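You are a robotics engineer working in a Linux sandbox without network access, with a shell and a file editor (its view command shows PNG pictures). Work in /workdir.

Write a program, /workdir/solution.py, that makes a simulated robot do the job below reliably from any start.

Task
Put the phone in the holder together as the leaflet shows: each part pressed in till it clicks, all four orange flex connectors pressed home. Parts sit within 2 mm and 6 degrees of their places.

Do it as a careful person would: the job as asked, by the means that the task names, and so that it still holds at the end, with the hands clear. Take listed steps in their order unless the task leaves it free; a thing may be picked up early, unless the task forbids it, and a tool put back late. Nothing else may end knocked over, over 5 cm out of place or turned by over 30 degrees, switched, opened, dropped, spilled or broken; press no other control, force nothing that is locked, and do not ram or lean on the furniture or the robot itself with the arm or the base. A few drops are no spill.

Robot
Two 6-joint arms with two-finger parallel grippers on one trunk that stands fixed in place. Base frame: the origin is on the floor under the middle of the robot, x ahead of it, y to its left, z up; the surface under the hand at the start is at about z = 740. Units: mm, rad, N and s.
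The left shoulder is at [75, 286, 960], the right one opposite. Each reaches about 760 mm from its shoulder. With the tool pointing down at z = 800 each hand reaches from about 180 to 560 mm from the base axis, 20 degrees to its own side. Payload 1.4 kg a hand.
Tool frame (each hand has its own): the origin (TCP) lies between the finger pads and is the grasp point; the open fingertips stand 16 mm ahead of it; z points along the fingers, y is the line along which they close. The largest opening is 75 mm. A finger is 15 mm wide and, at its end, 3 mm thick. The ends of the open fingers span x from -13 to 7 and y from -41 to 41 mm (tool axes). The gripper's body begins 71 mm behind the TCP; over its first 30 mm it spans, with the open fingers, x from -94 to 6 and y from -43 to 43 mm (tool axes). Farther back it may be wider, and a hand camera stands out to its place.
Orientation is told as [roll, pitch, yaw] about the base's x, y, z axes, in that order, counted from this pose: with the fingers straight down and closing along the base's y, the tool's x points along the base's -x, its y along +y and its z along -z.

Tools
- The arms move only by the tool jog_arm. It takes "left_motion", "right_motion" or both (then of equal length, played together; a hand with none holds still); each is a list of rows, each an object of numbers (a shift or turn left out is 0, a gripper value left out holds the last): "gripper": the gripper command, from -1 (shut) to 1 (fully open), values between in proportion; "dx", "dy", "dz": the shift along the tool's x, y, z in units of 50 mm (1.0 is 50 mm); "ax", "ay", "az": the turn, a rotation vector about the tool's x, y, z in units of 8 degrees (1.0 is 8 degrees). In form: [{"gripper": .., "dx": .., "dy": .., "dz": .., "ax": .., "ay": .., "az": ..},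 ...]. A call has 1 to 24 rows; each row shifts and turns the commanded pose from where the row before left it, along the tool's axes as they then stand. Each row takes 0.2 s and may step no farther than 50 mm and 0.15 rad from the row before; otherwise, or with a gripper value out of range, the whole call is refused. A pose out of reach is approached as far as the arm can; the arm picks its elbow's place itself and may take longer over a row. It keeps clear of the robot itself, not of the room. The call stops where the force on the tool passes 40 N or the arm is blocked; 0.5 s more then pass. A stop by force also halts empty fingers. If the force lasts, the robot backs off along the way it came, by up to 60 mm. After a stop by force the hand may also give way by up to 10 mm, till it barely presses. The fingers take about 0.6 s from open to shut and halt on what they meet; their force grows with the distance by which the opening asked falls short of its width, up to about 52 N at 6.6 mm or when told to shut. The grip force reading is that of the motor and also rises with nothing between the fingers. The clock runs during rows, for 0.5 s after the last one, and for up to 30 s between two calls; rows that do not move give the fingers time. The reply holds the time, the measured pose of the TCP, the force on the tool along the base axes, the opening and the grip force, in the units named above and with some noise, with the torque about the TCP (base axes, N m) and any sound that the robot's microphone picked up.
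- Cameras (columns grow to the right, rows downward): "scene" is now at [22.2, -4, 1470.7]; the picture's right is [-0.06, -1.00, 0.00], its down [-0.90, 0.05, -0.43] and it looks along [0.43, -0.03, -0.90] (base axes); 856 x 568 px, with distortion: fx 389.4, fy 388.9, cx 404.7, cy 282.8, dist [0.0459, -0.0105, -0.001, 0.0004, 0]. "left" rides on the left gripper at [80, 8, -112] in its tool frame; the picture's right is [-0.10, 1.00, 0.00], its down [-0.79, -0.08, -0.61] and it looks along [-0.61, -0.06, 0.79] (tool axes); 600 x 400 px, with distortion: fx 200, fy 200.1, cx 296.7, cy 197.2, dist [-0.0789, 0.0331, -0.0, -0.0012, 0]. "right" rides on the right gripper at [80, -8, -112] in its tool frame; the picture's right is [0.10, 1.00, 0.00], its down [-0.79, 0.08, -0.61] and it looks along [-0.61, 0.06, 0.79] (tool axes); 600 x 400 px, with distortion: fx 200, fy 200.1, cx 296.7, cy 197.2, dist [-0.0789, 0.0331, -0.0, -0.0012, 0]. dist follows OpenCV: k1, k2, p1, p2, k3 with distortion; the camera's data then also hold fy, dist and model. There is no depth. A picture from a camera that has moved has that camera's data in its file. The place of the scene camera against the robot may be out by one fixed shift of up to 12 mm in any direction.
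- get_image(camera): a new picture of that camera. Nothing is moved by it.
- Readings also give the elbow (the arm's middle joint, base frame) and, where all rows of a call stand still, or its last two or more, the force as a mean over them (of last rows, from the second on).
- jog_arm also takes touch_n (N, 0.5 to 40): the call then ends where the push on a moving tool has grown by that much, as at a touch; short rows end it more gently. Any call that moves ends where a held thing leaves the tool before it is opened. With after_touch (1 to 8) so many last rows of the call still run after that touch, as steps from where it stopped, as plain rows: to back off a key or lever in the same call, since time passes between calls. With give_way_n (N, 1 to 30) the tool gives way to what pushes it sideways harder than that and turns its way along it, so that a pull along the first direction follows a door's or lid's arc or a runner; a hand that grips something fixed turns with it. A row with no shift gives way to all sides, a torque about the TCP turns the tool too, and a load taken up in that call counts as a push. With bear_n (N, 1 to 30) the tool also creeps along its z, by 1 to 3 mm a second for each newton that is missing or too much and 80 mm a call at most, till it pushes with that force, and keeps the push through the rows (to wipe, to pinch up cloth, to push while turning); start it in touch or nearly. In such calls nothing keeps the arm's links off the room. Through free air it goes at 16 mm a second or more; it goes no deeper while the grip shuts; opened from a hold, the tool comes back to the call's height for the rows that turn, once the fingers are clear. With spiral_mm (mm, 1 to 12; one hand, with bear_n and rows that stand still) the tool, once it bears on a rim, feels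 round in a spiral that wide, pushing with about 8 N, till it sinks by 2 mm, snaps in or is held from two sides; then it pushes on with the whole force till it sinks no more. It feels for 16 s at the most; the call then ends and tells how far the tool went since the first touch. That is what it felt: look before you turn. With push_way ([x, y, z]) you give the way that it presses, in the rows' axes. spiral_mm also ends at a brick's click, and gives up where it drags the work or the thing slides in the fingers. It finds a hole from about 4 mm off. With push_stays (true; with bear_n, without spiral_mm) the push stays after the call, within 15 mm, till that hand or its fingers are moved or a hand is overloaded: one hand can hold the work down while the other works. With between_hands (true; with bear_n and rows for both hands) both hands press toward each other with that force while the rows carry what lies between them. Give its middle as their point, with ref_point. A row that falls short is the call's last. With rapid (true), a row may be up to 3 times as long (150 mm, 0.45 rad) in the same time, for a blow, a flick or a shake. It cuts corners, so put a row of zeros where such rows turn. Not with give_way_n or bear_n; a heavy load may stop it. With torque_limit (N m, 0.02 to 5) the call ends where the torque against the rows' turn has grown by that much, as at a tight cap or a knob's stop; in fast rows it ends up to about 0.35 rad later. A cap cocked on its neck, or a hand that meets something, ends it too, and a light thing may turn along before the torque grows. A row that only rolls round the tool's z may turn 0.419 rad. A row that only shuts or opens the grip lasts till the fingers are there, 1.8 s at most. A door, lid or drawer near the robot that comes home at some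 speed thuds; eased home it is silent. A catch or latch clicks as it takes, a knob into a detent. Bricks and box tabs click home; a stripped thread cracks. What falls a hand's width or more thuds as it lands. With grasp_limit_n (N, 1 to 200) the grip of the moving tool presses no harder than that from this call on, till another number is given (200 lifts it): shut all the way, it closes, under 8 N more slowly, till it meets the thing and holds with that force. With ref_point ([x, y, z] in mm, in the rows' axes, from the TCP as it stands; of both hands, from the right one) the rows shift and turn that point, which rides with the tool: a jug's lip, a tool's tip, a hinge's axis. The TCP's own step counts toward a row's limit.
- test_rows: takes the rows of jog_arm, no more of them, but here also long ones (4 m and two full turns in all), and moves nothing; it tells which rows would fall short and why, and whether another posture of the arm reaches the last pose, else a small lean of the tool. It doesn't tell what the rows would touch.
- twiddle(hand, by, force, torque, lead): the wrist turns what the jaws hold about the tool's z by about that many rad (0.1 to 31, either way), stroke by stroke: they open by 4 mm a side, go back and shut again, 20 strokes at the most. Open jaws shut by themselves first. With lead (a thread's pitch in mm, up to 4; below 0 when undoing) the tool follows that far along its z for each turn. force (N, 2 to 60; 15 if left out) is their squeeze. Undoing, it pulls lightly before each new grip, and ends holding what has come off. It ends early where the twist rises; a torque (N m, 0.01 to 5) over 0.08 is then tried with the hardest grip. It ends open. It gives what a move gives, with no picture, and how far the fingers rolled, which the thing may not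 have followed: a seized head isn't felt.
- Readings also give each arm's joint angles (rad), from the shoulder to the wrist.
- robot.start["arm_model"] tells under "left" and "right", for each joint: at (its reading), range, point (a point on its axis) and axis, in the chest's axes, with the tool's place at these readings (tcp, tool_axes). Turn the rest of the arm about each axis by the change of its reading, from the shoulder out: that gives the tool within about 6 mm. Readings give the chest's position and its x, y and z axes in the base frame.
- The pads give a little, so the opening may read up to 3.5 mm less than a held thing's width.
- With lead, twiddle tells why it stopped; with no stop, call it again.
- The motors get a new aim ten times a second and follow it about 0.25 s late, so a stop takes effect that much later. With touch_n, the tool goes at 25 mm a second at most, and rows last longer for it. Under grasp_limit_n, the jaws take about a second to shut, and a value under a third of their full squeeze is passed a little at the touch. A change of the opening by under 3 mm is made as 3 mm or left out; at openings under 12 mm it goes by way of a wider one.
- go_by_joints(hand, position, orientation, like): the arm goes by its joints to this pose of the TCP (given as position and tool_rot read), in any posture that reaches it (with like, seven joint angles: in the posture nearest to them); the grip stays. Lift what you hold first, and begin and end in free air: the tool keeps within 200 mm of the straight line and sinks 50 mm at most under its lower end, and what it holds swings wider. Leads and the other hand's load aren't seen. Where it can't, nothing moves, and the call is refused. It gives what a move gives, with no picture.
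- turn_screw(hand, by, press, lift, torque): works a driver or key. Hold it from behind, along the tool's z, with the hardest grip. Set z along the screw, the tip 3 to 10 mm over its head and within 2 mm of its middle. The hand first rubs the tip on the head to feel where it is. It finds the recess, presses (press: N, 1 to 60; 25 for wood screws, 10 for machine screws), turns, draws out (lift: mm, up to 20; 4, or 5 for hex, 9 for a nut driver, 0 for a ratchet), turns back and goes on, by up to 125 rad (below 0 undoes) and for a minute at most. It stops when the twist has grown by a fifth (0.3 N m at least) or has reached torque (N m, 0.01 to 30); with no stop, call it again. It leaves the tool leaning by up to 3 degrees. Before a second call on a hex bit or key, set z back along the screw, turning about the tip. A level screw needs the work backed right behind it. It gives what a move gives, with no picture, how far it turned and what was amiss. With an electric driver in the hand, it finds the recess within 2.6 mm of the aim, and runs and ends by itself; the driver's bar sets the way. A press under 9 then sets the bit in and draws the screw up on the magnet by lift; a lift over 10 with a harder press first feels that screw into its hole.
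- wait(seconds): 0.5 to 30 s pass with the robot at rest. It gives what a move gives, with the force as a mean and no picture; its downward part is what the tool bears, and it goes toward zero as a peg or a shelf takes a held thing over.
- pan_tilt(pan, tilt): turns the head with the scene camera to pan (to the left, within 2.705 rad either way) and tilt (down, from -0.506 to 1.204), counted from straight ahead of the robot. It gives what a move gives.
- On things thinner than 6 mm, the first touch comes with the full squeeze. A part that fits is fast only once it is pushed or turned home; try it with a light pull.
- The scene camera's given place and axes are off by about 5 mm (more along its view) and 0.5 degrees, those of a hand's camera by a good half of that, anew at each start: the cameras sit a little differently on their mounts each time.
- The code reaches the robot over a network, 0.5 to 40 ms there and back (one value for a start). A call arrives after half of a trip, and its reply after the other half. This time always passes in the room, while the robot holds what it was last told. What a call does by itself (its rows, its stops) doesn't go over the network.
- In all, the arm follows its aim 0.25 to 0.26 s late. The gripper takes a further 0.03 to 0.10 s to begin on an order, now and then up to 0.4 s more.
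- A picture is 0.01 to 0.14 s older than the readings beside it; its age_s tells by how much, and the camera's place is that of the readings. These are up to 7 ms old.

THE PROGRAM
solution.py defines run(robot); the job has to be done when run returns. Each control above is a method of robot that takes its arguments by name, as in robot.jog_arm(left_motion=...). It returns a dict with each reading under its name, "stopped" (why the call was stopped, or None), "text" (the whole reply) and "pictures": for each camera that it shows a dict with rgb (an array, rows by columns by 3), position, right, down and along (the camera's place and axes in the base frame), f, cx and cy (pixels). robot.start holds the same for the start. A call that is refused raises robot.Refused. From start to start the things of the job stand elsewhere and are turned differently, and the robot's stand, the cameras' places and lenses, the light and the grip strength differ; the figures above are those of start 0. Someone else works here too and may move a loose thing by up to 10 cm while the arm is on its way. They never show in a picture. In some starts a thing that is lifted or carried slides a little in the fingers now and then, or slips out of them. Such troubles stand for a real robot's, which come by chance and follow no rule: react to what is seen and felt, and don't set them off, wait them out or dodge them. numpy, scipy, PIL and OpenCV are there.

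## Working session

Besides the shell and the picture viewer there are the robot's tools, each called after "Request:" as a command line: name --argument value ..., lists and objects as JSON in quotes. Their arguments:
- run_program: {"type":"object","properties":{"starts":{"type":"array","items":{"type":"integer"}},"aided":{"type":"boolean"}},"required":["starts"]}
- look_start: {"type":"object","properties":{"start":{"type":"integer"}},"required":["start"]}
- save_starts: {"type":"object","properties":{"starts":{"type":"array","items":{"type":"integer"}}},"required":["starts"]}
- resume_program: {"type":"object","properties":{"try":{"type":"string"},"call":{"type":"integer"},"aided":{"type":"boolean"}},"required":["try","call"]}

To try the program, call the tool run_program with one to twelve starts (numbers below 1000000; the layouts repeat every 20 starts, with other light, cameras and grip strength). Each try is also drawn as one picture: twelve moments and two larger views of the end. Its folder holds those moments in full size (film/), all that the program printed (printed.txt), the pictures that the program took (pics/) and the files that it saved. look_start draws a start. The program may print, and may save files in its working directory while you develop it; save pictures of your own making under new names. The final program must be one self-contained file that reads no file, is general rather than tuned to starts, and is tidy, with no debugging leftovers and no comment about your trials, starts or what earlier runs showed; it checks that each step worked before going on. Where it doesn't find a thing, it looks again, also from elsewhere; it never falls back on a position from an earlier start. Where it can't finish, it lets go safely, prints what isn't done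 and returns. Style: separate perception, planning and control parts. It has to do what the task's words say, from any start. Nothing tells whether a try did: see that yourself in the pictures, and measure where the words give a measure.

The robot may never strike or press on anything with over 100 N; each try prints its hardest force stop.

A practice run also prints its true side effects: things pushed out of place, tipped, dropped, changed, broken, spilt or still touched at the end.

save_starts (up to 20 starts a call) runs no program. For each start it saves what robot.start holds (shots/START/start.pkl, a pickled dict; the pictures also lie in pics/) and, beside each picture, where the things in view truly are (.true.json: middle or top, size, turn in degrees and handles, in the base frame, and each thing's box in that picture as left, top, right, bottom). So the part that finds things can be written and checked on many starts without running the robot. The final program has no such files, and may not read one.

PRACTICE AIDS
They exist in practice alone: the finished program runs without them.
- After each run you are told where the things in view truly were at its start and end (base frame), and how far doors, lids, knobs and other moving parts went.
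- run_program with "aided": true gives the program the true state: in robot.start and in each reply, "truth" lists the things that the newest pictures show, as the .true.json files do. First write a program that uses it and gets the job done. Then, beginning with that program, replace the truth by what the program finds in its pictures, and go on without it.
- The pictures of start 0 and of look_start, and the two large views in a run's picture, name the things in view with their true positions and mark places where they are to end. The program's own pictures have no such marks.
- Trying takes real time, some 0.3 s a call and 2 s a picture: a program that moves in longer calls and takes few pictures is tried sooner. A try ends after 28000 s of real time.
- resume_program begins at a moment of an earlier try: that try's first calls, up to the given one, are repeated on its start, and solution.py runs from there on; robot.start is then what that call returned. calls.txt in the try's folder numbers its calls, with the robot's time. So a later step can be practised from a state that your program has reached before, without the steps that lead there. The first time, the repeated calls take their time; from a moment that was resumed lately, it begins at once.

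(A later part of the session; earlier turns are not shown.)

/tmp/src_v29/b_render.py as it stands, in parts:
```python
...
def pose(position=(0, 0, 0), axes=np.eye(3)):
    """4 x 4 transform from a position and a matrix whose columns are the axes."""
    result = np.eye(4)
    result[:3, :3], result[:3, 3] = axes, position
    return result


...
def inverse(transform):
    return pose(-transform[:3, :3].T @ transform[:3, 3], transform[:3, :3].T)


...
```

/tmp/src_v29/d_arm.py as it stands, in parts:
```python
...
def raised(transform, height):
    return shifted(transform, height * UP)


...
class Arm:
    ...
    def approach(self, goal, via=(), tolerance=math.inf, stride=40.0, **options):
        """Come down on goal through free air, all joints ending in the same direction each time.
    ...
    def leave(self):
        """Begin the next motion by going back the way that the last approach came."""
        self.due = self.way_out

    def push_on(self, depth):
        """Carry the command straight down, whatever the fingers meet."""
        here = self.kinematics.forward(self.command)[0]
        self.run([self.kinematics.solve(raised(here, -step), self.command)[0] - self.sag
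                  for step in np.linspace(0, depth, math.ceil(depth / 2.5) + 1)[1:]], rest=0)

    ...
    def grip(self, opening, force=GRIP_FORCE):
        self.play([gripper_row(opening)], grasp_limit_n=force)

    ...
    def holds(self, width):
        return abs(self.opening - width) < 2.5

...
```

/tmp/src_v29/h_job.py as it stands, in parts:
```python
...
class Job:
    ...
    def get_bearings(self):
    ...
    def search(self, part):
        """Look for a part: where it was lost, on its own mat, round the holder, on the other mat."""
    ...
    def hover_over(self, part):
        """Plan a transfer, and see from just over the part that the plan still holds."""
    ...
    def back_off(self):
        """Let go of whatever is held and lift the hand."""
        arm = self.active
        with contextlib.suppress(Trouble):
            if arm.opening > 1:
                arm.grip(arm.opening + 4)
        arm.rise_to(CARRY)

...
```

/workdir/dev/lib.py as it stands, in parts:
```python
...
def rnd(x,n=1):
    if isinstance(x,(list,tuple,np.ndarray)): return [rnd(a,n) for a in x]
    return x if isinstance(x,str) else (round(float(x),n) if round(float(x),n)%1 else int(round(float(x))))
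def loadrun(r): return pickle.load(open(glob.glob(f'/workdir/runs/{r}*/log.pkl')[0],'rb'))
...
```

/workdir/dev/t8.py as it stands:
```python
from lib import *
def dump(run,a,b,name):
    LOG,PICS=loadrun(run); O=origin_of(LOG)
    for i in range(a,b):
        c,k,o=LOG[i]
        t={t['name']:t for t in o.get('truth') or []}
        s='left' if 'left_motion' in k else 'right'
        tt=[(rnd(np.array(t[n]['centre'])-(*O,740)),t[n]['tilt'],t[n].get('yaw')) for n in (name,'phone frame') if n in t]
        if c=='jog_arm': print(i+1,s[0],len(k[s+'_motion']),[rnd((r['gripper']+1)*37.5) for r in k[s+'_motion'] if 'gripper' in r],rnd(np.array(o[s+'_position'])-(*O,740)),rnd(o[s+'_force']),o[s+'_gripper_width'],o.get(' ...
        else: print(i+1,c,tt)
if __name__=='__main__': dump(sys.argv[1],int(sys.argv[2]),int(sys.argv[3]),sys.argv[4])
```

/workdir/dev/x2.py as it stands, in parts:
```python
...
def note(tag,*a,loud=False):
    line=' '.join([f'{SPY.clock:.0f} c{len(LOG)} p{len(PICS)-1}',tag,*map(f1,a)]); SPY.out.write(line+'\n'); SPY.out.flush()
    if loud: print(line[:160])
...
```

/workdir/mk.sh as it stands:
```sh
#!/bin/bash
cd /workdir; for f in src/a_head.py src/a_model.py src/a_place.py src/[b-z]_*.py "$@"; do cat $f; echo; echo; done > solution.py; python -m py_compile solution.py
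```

```bash
cd /workdir && awk '$1>=130 && $1<=195' runs/047_start544/notes.txt | cut -c1-150; cd dev; python t8.py 047_start544 63 95 "selfie camera" | cut -c1-170; grep -n "def fit_part" -A32 ../src/e_world.py
```

```text
133 c64 p17 hover selfie c [-115 154.3 9.9] [-0.5 -0.2 0 2.1] 0.61 T[0 0.7 0.5] y-4 t0/0
138 c67 p17 grip l [-2.1 0 -0.6] 6.0 6.0 lean -0.4 yaw -77.7 n 3
142 c69 p18 held [0.9 -0.1 0.4 0.3 -0.7 0.2] T[0.7 1.1 1.4] y-1 t29/0
167 c82 p20 put selfie c [-0.1 0.2 0] [0.3 0.2 0] 0.55 T[0 0.2 1.5] y9 t0/0 2
192 c94 p21 press selfie c True [3.7 -3.3 15.8] [1.6 76.7 23.6] [2 3.3 -5.8] l 0.01 n 3
64 get_image [([-115, 155, 12], 0, -82.0)]
65 l 6 [15] [-118.9, 154.4, 32.8] [-0.7, 0.4, 2.3] 15.5  [([-115, 155, 12], 0, -82.0)]
66 l 2 [] [-120.3, 155.2, 28.2] [0.1, 0.7, 4.1] 15.5  [([-115, 155, 12], 0, -82.0)]
67 l 1 [0] [-118.7, 154.5, 27.6] [3.1, -1.2, 2.3] 6.0  [([-115, 154, 13], 29, -79.0)]
68 l 17 [] [-1.1, 76.1, 47.2] [-0.8, 1.9, 2.9] 6.0  [([2, 77, 32], 29, -91.0)]
69 get_image [([2, 77, 32], 29, -91.0)]
70 l 6 [] [-3.1, 77.4, 40.7] [-1.2, 1.8, 2] 6.0  [([0, 78, 26], 28, -91.0)]
71 l 8 [] [-3.8, 77.3, 40.6] [1.2, 0.3, 2] 6.0  [([-1, 77, 26], 28, -91.0)]
72 l 8 [] [-3.8, 75.9, 40.4] [-7.2, 4.8, 0.6] 6.0  [([-1, 76, 25], 28, -91.0)]
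73 l 8 [] [-4.3, 77.1, 40] [6.6, -1.5, 2.2] 6.0  [([-2, 77, 25], 28, -90.0)]
74 l 8 [] [-3.9, 75.4, 40.7] [-7, 4.1, 1] 6.0  [([-1, 76, 26], 28, -91.0)]
75 l 8 [] [-3.4, 76.7, 40.3] [0.6, 0.8, 2.1] 6.0  [([-1, 77, 25], 28, -90.0)]
76 l 1 [13] [-3, 76.3, 40.5] [3.7, -0.6, 1] 13.0  [([0, 76, 20], 0, -81.0)]
77 l 8 [] [-2.2, 75.1, 56.6] [-7, 4.5, 0.1] 13.0  [([0, 76, 20], 0, -81.0)]
78 l 1 [30] [-2, 75.2, 57.1] [-0.1, 0.3, 0.7] 30.0  [([0, 76, 20], 0, -81.0)]
79 get_image [([0, 76, 20], 0, -81.0)]
80 l 24 [75] [68.2, 62, 62.8] [4.2, -2.5, 1] 74.5  [([0, 76, 20], 0, -81.0)]
81 l 5 [] [66.8, 60.7, 55] [2.4, -1.9, 0.6] 74.5  [([0, 76, 20], 0, -81.0)]
82 get_image [([0, 76, 20], 0, -81.0)]
83 l 1 [0] [67.5, 60.2, 54.8] [-4, 3.3, -0.3] 0.0  [([0, 76, 20], 0, -81.0)]
84 l 19 [] [1.5, 69.6, 54.2] [0.2, 0.4, 1.8] 0.0  [([0, 76, 20], 0, -81.0)]
85 l 8 [] [-0.9, 69.9, 50.8] [2.9, -1.3, 1.7] 0.0  [([0, 76, 20], 0, -81.0)]
86 get_image [([0, 76, 20], 0, -81.0)]
87 l 6 [] [0.7, 69.3, 40.4] [-1.9, 1, 1.6] 0.0  [([0, 76, 20], 0, -81.0)]
88 l 8 [] [1.2, 68.9, 39.9] [-10.2, 5.5, 1.3] 0.0  [([0, 76, 20], 0, -81.0)]
89 l 8 [] [-0.6, 70.2, 39.7] [-8.7, 5.3, 1] 0.0  [([0, 76, 20], 0, -81.0)]
90 l 8 [] [-1, 72, 40] [-8.6, 5.8, 1.2] 0.0  [([0, 76, 20], 0, -82.0)]
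91 l 8 [] [0.2, 70.1, 40.7] [-10.4, 6.2, 0.6] 0.0  [([0, 76, 20], 0, -82.0)]
92 l 2 [] [0.5, 69.5, 38.5] [0.2, 0.2, 2.5] 0.0  [([0, 76, 20], 0, -82.0)]
93 l 1 [] [1.6, 71.6, 37] [-8.2, 4.2, 7.4] 0.0  [([0, 76, 20], 0, -82.0)]
94 l 1 [] [2.1, 73.3, 34.9] [3.7, -3.3, 15.8] 0.0 snap [([0, 76, 18], 1, -82.0)]
95 l 8 [] [1.7, 68, 53.7] [0.1, 1.3, 1.9] 0.0  [([0, 76, 19], 0, -82.0)]
195:def fit_part(world, part, start, views, basis=FLAT, spread=(2, 2, 0.1), softenings=(1.5, 0.0)):
196-    """A part's pose fitted to views, from start on, along the twists in basis (its own axes)."""
197-    others = world.bodies(part)
198-    if part.round or part.faint and start[2, 3] > FLOOR - 1:
199-        basis, spread = basis[basis[:, 5] == 0], np.array(spread)[basis[:, 5] == 0]
200-    reach = np.linalg.norm(part.size) / 2
201-    steps = 0.3 / (np.linalg.norm(basis[:, :3], axis=1) + reach * np.linalg.norm(basis[:, 3:], axis=1))
202-    values = np.zeros(len(basis))
203-
204-    def posed(values):
205-        return start @ nudged(pose(), values @ basis)
206-
207-    for soften in softenings:
208-        frames = []
209-        for view in views:
210-            window = view.window(apply(posed(values), part.box), 6 + 2 * soften)
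211-            if window:
212-                frames.append((view, window, view.seen(window, soften)))
213-
214-        def residuals(values):
215-            return [(seen, view.drawn(window, others, world.bodies_of(part, posed(values)), soften)[0],
216-                     crop(view.valid, window), 4 + 2 * soften) for view, window, seen in frames]
217-        values = fit(residuals, values, steps * (1 + soften), spread, 5, np.zeros(len(basis)))[0]
218-    return posed(values)
```

```bash
cd /workdir && python - <<'EOF'
import glob,re
rows=[]
for f in sorted(glob.glob('runs/04[3-9]_*/notes.txt')+glob.glob('runs/03[3-9]_*/notes.txt')+glob.glob('runs/04[01]_*/notes.txt')):
    L=open(f).read().split('\n'); cur=None
    for l in L:
        w=l.split()
        if len(w)<4: continue
        if w[3]=='hover': cur={'run':f[5:8]+'_'+f.split('start')[1][:3],'name':w[4]}
        elif w[3]=='grip' and cur is not None:
            m=re.search(r'\[(\S+) (\S+) (\S+)\] (\S+) (\S+) lean (\S+) yaw (\S+)',l); cur['g']=m.groups()
        elif w[3]=='held' and cur and 'g' in cur:
            m=re.search(r' t(\d+)/',l); cur['t']=int(m.group(1)) if m else -1
        elif w[3]=='put' and cur and 't' in cur:
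            m=re.search(r'T\[(.*)\] y(\S+) t(\d+)',l)
            if m: cur['put']=m.groups(); rows.append(cur)
            cur=None
import collections
for n in ('selfie','light','earpiece','main','wide-ang','earphone','vibratio'):
    R=[r for r in rows if r['name'].startswith(n[:5])]
    print(n,len(R),'tilt>8:',sum(r['t']>8 for r in R),'yaw>4:',sum(abs(float(r['put'][1]))>4 for r in R))
    if n in('selfie','light'):
        for r in R:
            if r['t']>6 or abs(float(r['put'][1]))>3: print('   ',r['run'],r['g'],'t',r['t'],r['put'])
        print('   leans',collections.Counter(r['g'][5] for r in R))
EOF
```

```text
selfie 76 tilt>8: 6 yaw>4: 2
    033_300 ('0', '0', '-0.3', '5.7', '6.0', '0.0', '-2.3') t 12 ('0 0.2 1.5', '0', '0')
    034_333 ('0.2', '0', '-0.2', '5.8', '6.0', '0.0', '7.5') t 8 ('0 0.2 1.5', '0', '0')
    035_351 ('0', '0', '-0.3', '6.0', '6.0', '-0.6', '-81.8') t 24 ('0 0.2 1.5', '-3', '0')
    035_359 ('-0.2', '0', '0', '5.9', '6.0', '0.0', '10.2') t 14 ('-1 0.2 1.5', '-2', '0')
    041_412 ('0.4', '0', '-0.3', '5.9', '6.0', '0.0', '10.8') t 15 ('0 -0.8 1.5', '2', '0')
    047_541 ('0.3', '0', '0.2', '5.5', '6.0', '-0.2', '4.5') t 7 ('1 0.2 1.5', '-1', '0')
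    047_544 ('-2.1', '0', '-0.6', '6.0', '6.0', '-0.4', '-77.7') t 29 ('0 0.2 1.5', '9', '0')
    047_546 ('0.8', '0', '-0', '6.0', '6.0', '0.0', '10.3') t 18 ('0 0.2 1.5', '0', '0')
    048_560 ('0.2', '0', '-0.4', '5.4', '6.0', '0.0', '-1.6') t 0 ('2 1.2 2.5', '10', '20')
   leans Counter({'0.0': 46, '-0.2': 20, '-0.6': 4, '-0.3': 4, '0.6': 1, '-0.4': 1})
light 78 tilt>8: 2 yaw>4: 1
    035_358 ('0.5', '0', '-0.3', '6.0', '6.0', '-0.2', '4.8') t 10 ('0 -0.8 1.6', '3', '0')
    035_381 ('0.9', '0', '-0.1', '5.5', '6.0', '0.0', '4.8') t 1 ('0 0.2 1.6', '-4', '0')
    049_580 ('-0.2', '0', '-1.2', '6.0', '6.0', '0.0', '5.0') t 23 ('0 0.2 1.6', '-10', '1')
    049_590 ('0.2', '0', '-0.5', '5.6', '6.0', '0.0', '5.6') t 7 ('3 -0.8 1.6', '-1', '6')
   leans Counter({'0.0': 64, '-0.2': 10, '-0.3': 2, '0.2': 1, '-0.4': 1})
earpiece 81 tilt>8: 7 yaw>4: 5
main 83 tilt>8: 0 yaw>4: 0
wide-ang 72 tilt>8: 0 yaw>4: 0
earphone 79 tilt>8: 2 yaw>4: 2
vibratio 74 tilt>8: 10 yaw>4: 8
```

```bash
cd /workdir && cat > dev/t18.py <<'EOF'
import glob,re,collections
import numpy as np
rows=[]
for f in sorted(glob.glob('runs/04[3-79]_*/notes.txt')+glob.glob('runs/03[3-9]_*/notes.txt')+glob.glob('runs/04[01]_*/notes.txt')+glob.glob('runs/05*/notes.txt')):
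    L=open(f).read().split('\n'); cur=None
    for l in L:
        w=l.split()
        if len(w)<4: continue
        if w[3]=='hover': cur={'run':f[5:8]+'_'+f.split('start')[1][:3],'name':w[4]}
        elif w[3]=='grip' and cur is not None:
            m=re.search(r'\[(\S+) (\S+) (\S+)\] (\S+) (\S+) lean (\S+) yaw (\S+)',l); cur['g']=list(map(float,m.groups())); cur['c']=w[1]
        elif w[3]=='held' and cur and 'g' in cur:
            m=re.search(r' t(\d+)/',l); cur['t']=int(m.group(1)) if m else -1
        elif w[3]=='put' and cur and 't' in cur:
            m=re.search(r'T\[(.*)\] y(\S+) t(\d+)',l)
            if m: cur['put']=m.groups(); rows.append(cur)
            cur=None
if __name__=='__main__':
  for n in ('selfie','light','earpiece','main','earphone','vibratio','tin','coppe','brass'):
    R=[r for r in rows if r['name'].startswith(n[:5])]
    print(n,len(R))
    B=collections.defaultdict(list)
    for r in R: B[round((r['g'][3]-r['g'][4])*5)/5].append(r['t'])
    for k in sorted(B): print('    ',k,len(B[k]),sorted(B[k])[::-1][:8])
EOF
python dev/t18.py
```

```text
selfie 73
     -0.8 2 [2, 1]
     -0.6 12 [5, 3, 3, 2, 1, 1, 1, 1]
     -0.4 47 [7, 5, 5, 4, 4, 4, 4, 4]
     -0.2 6 [12, 8, 6, 5, 2, 0]
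     0.0 6 [29, 24, 18, 15, 14, 1]
light 74
     -1.2 3 [2, 0, 0]
     -1.0 1 [4]
     -0.8 3 [1, 1, 0]
     -0.6 10 [1, 1, 1, 1, 1, 1, 1, 0]
     -0.4 48 [7, 2, 1, 1, 1, 1, 1, 1]
     -0.2 5 [1, 1, 1, 0, 0]
     0.0 4 [23, 10, 1, 0]
earpiece 77
     -2.0 1 [90]
     -1.0 4 [1, 0, 0, 0]
     -0.8 24 [90, 18, 10, 10, 10, 8, 6, 5]
     -0.6 10 [7, 2, 1, 1, 1, 0, 0, 0]
     -0.4 34 [20, 5, 3, 2, 1, 1, 1, 1]
     -0.2 4 [3, 2, 1, 0]
main 78
     -1.2 1 [1]
     -1.0 46 [3, 3, 3, 2, 2, 2, 2, 1]
     -0.8 25 [4, 4, 3, 2, 2, 1, 1, 1]
     -0.6 4 [0, 0, 0, 0]
     -0.4 2 [1, 0]
earphone 75
     -1.2 2 [3, 0]
     -1.0 26 [10, 5, 5, 4, 4, 4, 3, 3]
     -0.8 9 [7, 5, 4, 4, 2, 2, 1, 1]
     -0.6 8 [3, 2, 2, 1, 1, 0, 0, 0]
     -0.4 23 [3, 2, 2, 1, 1, 1, 1, 1]
     -0.2 5 [2, 1, 1, 0, 0]
     0.0 2 [14, 0]
vibratio 72
     -1.2 17 [5, 5, 5, 4, 4, 4, 3, 3]
     -1.0 23 [7, 7, 6, 5, 5, 5, 4, 4]
     -0.8 28 [16, 14, 13, 12, 12, 10, 9, 9]
     -0.6 2 [6, 0]
     -0.2 2 [15, 10]
tin 77
     -1.2 1 [16]
     -1.0 31 [13, 13, 12, 11, 9, 9, 8, 7]
     -0.8 25 [12, 12, 11, 10, 8, 7, 6, 5]
     -0.6 19 [9, 6, 3, 3, 1, 1, 1, 1]
     -0.4 1 [0]
coppe 80
     -1.0 5 [13, 9, 5, 3, 1]
     -0.8 44 [179, 175, 11, 7, 7, 6, 5, 5]
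     -0.6 26 [178, 18, 7, 6, 6, 3, 3, 2]
     -0.4 5 [2, 1, 1, 1, 0]
brass 70
     -1.2 13 [24, 22, 11, 8, 7, 5, 3, 1]
     -1.0 31 [23, 17, 13, 12, 11, 8, 8, 7]
     -0.8 7 [4, 3, 3, 2, 0, 0, 0]
     -0.6 19 [9, 9, 7, 6, 5, 5, 3, 3]
```

```bash
cd /workdir && cat > dev/t19.py <<'EOF'
import sys; sys.path.insert(0,'dev')
from t18 import rows
from lib import *
for r in rows:
    if r['name'][:5] in('selfi','light') and (r['g'][3]-r['g'][4]>-0.25 or r['run'] in('049_583','049_585')):
        LOG,PICS=loadrun(r['run'][:3]+'_start'+r['run'][4:]); c=int(r['c'][1:]); n='selfie camera' if r['name'][0]=='s' else 'light sensor'
        out=[]
        for i in range(c-2,c+1):
            _,k,o=LOG[i]; t=[t for t in o.get('truth') or [] if t['name']==n]
            out.append((o['left_gripper_width'],o['left_gripper_force'],t and (t[0]['centre'][2],t[0]['tilt']),rnd(o['left_position'][2]),rnd(o['clock']-LOG[i-1][2]['clock'])))
        print(r['run'],n[:5],r['g'],out,r['put'][1])
EOF
python dev/t19.py | cut -c1-230
```

```text
033_303 light [0.6, 0.0, -0.2, 5.9, 6.0, 0.0, 3.3] [(15.2, 0.0, (752.0, 0), 768, 0.7), (5.9, 10.7, (752.0, 0), 767.3, 1.3), (5.9, 10.8, (769.0, 1), 784.3, 4.4)] 0
033_310 selfi [-0.5, 0.0, -0.2, 5.8, 6.0, -0.2, -5.1] [(15.5, 0.0, (752.0, 0), 766.5, 0.7), (5.8, 10.2, (753.0, 0), 766.5, 1.3), (5.8, 11.0, (770.0, 0), 785.5, 3.6)] 0
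034_332 light [-0.2, 0.0, -0.6, 5.9, 6.0, 0.0, 9.2] [(15.2, 0.0, (752.0, 0), 765.7, 0.7), (5.9, 10.5, (752.0, 2), 765.8, 1.3), (5.9, 10.0, (766.0, 2), 780.3, 4.4)] 0
034_333 selfi [0.2, 0.0, -0.2, 5.8, 6.0, 0.0, 7.5] [(14.0, 0.1, (752.0, 0), 765.2, 0.9), (5.8, 16.8, (754.0, 8), 763.9, 1.6), (5.8, 16.9, (772.0, 7), 783.6, 3.9)] 0
035_351 selfi [0.0, 0.0, -0.3, 6.0, 6.0, -0.6, -81.8] [(14.5, 0.1, (752.0, 0), 766.1, 0.7), (6.0, 17.2, (753.0, 24), 765.6, 1.8), (6.0, 17.0, (770.0, 24), 782.2, 3.8)] -3
035_358 light [0.5, 0.0, -0.3, 6.0, 6.0, -0.2, 4.8] [(15.1, 0.0, (752.0, 0), 768.6, 0.7), (6.0, 18.4, (753.0, 14), 767.7, 1.7), (5.7, 18.6, (772.0, 11), 788.4, 4.4)] 3
035_359 selfi [-0.2, 0.0, 0.0, 5.9, 6.0, 0.0, 10.2] [(14.0, 0.1, (752.0, 0), 766.8, 0.7), (5.9, 19.4, (752.0, 14), 766.2, 1.6), (5.9, 19.1, (771.0, 14), 786.7, 4.2)] -2
041_412 selfi [0.4, 0.0, -0.3, 5.9, 6.0, 0.0, 10.8] [(14.1, 0.0, (752.0, 0), 764.9, 0.8), (5.9, 19.4, (753.0, 15), 763.9, 1.6), (5.9, 19.5, (771.0, 15), 782.6, 3.8)] 2
046_524 selfi [-0.4, 0.0, -0.4, 6.0, 6.0, 0.6, 6.1] [(14.8, 0.0, (752.0, 0), 765.8, 0.8), (6.0, 6.3, (752.0, 1), 763.4, 1.8), (6.0, 5.8, (769.0, 69), 782.9, 5)] -1
047_540 selfi [0.2, 0.0, -0.4, 5.8, 6.0, 0.0, -2.1] [(14.1, 0.0, (752.0, 0), 766.5, 0.7), (5.8, 17.0, (752.0, 12), 766.5, 1.7), (5.5, 15.3, (768.0, 2), 784.3, 3.6)] 0
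047_544 selfi [-2.1, 0.0, -0.6, 6.0, 6.0, -0.4, -77.7] [(15.5, 0.1, (752.0, 0), 768.2, 0.9), (6.0, 16.4, (753.0, 29), 767.6, 1.8), (6.0, 16.7, (772.0, 29), 787.2, 4)] 9
047_546 selfi [0.8, 0.0, -0.0, 6.0, 6.0, 0.0, 10.3] [(13.9, 0.1, (752.0, 0), 764.9, 1), (6.0, 16.9, (753.0, 18), 764.3, 1.6), (6.0, 16.8, (771.0, 17), 782.2, 3.8)] 0
047_554 light [0.9, 0.0, -0.4, 5.8, 6.0, 0.0, 4.9] [(15.5, 0.2, (752.0, 0), 766.8, 0.7), (5.8, 12.8, (752.0, 0), 766.5, 1.2), (5.8, 12.6, (770.0, 0), 784.5, 4.3)] 0
049_580 light [-0.2, 0.0, -1.2, 6.0, 6.0, 0.0, 5.0] [(15.1, 0.2, (752.0, 0), 766.3, 0.7), (6.0, 16.5, (753.0, 23), 765.5, 1.9), (6.0, 16.8, (772.0, 23), 784.7, 4.3)] -10
049_583 light [0.2, 0.0, -0.5, 5.6, 6.0, 0.0, 3.8] [(15.2, 0.1, (752.0, 0), 767.9, 0.9), (5.6, 16.7, (752.0, 0), 767.3, 1.7), (5.6, 16.8, (771.0, 0), 786, 4.3)] 0
049_583 selfi [-0.5, 0.0, 0.4, 5.6, 6.0, 0.0, 3.9] [(13.9, 0.1, (752.0, 0), 768.5, 0.7), (5.6, 17.6, (752.0, 0), 767.9, 1.7), (5.6, 17.1, (770.0, 1), 785.8, 3.8)] 0
049_585 light [-0.3, 0.0, -1.2, 5.5, 6.0, 0.0, 3.7] [(16.3, 0.1, (752.0, 0), 764.7, 0.7), (5.5, 18.2, (752.0, 0), 764.2, 1.8), (5.5, 17.8, (770.0, 0), 782.9, 4.3)] 1
049_585 selfi [-0.9, 0.0, 0.0, 5.5, 6.0, 0.0, 10.1] [(14.1, 0.0, (752.0, 0), 766, 0.7), (5.5, 18.0, (752.0, 3), 765.2, 1.6), (5.5, 17.6, (770.0, 3), 783.8, 3.8)] 1
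049_586 light [-0.6, 0.0, 0.5, 5.8, 6.0, 0.0, 5.4] [(15.2, 0.1, (752.0, 0), 767.1, 0.7), (5.8, 10.5, (752.0, 0), 766.6, 1.2), (5.8, 9.8, (769.0, 0), 782.8, 4.3)] 0
```

```bash
cd /workdir && cat > dev/x7.py <<'EOF'
RNG=np.random.default_rng()
def tilt_now(name):
    t=[t for t in LOG[-1][2].get('truth') or [] if t['name']==name]
    return (t[0]['tilt'],t[0]['centre'][2]) if t else (-1,-1)
def assemble(job):
    job.get_bearings(); t0=time.time()
    for name,budget in (("selfie camera",230),("tin shield",420),("earpiece",560),("vibration motor",760)):
        part=job.world.parts[name]
        while time.time()-t0<budget:
            try:
                if part.pose is None:
                    if part.surveyed and part.grips: break
                    job.search(part)
                    if part.pose is None: break
                part.grips=[]; part.misses=[]
                plan,relief=job.hover_over(part); arm,g=plan.arm,plan.grasp; tool=part.pose@inverse(g.hold); part.grips=[tool]
                for k in RNG.permutation(3).tolist()+RNG.permutation(3).tolist():
                    e=arm.approach(raised(tool,1.5),tolerance=1.3,opening=g.opening)
                    arm.push_on(max(0.5,1.9+e[2])+(0.8 if k==2 else 0)); b=tilt_now(name); h=((inverse(arm.tool)@part.pose)-g.hold)[:3,3]
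                    if b[0]>30: raise StopIteration
                    if k==1: arm.grip(0,6.0)
                    m=tilt_now(name)
                    arm.grip(0); a=tilt_now(name); op=arm.opening; f=LOG[-1][2][arm.side+'_gripper_force']; r=None
                    if op>g.width-0.25: arm.grip(g.opening); r0=tilt_now(name); arm.grip(0); r=(r0[0],tilt_now(name)[0],arm.opening)
                    note('EXP',name[:4],k,'before',b[0],'mid',m[0],'after',a[0],'dz',round(a[1]-b[1],1),'give',round(g.width-op,1),'f',f,'lean',g.lean,'h',h,'redo',r)
                    ok=arm.holds(g.width); arm.grip(g.opening); arm.leave()
                    if not ok: raise StopIteration
            except Trouble: job.back_off()
            except StopIteration: job.back_off(); part.pose=None; break
        job.back_off()
Job.assemble=assemble
EOF
./mk.sh dev/x2.py dev/x7.py
```

```text
(no output)
```

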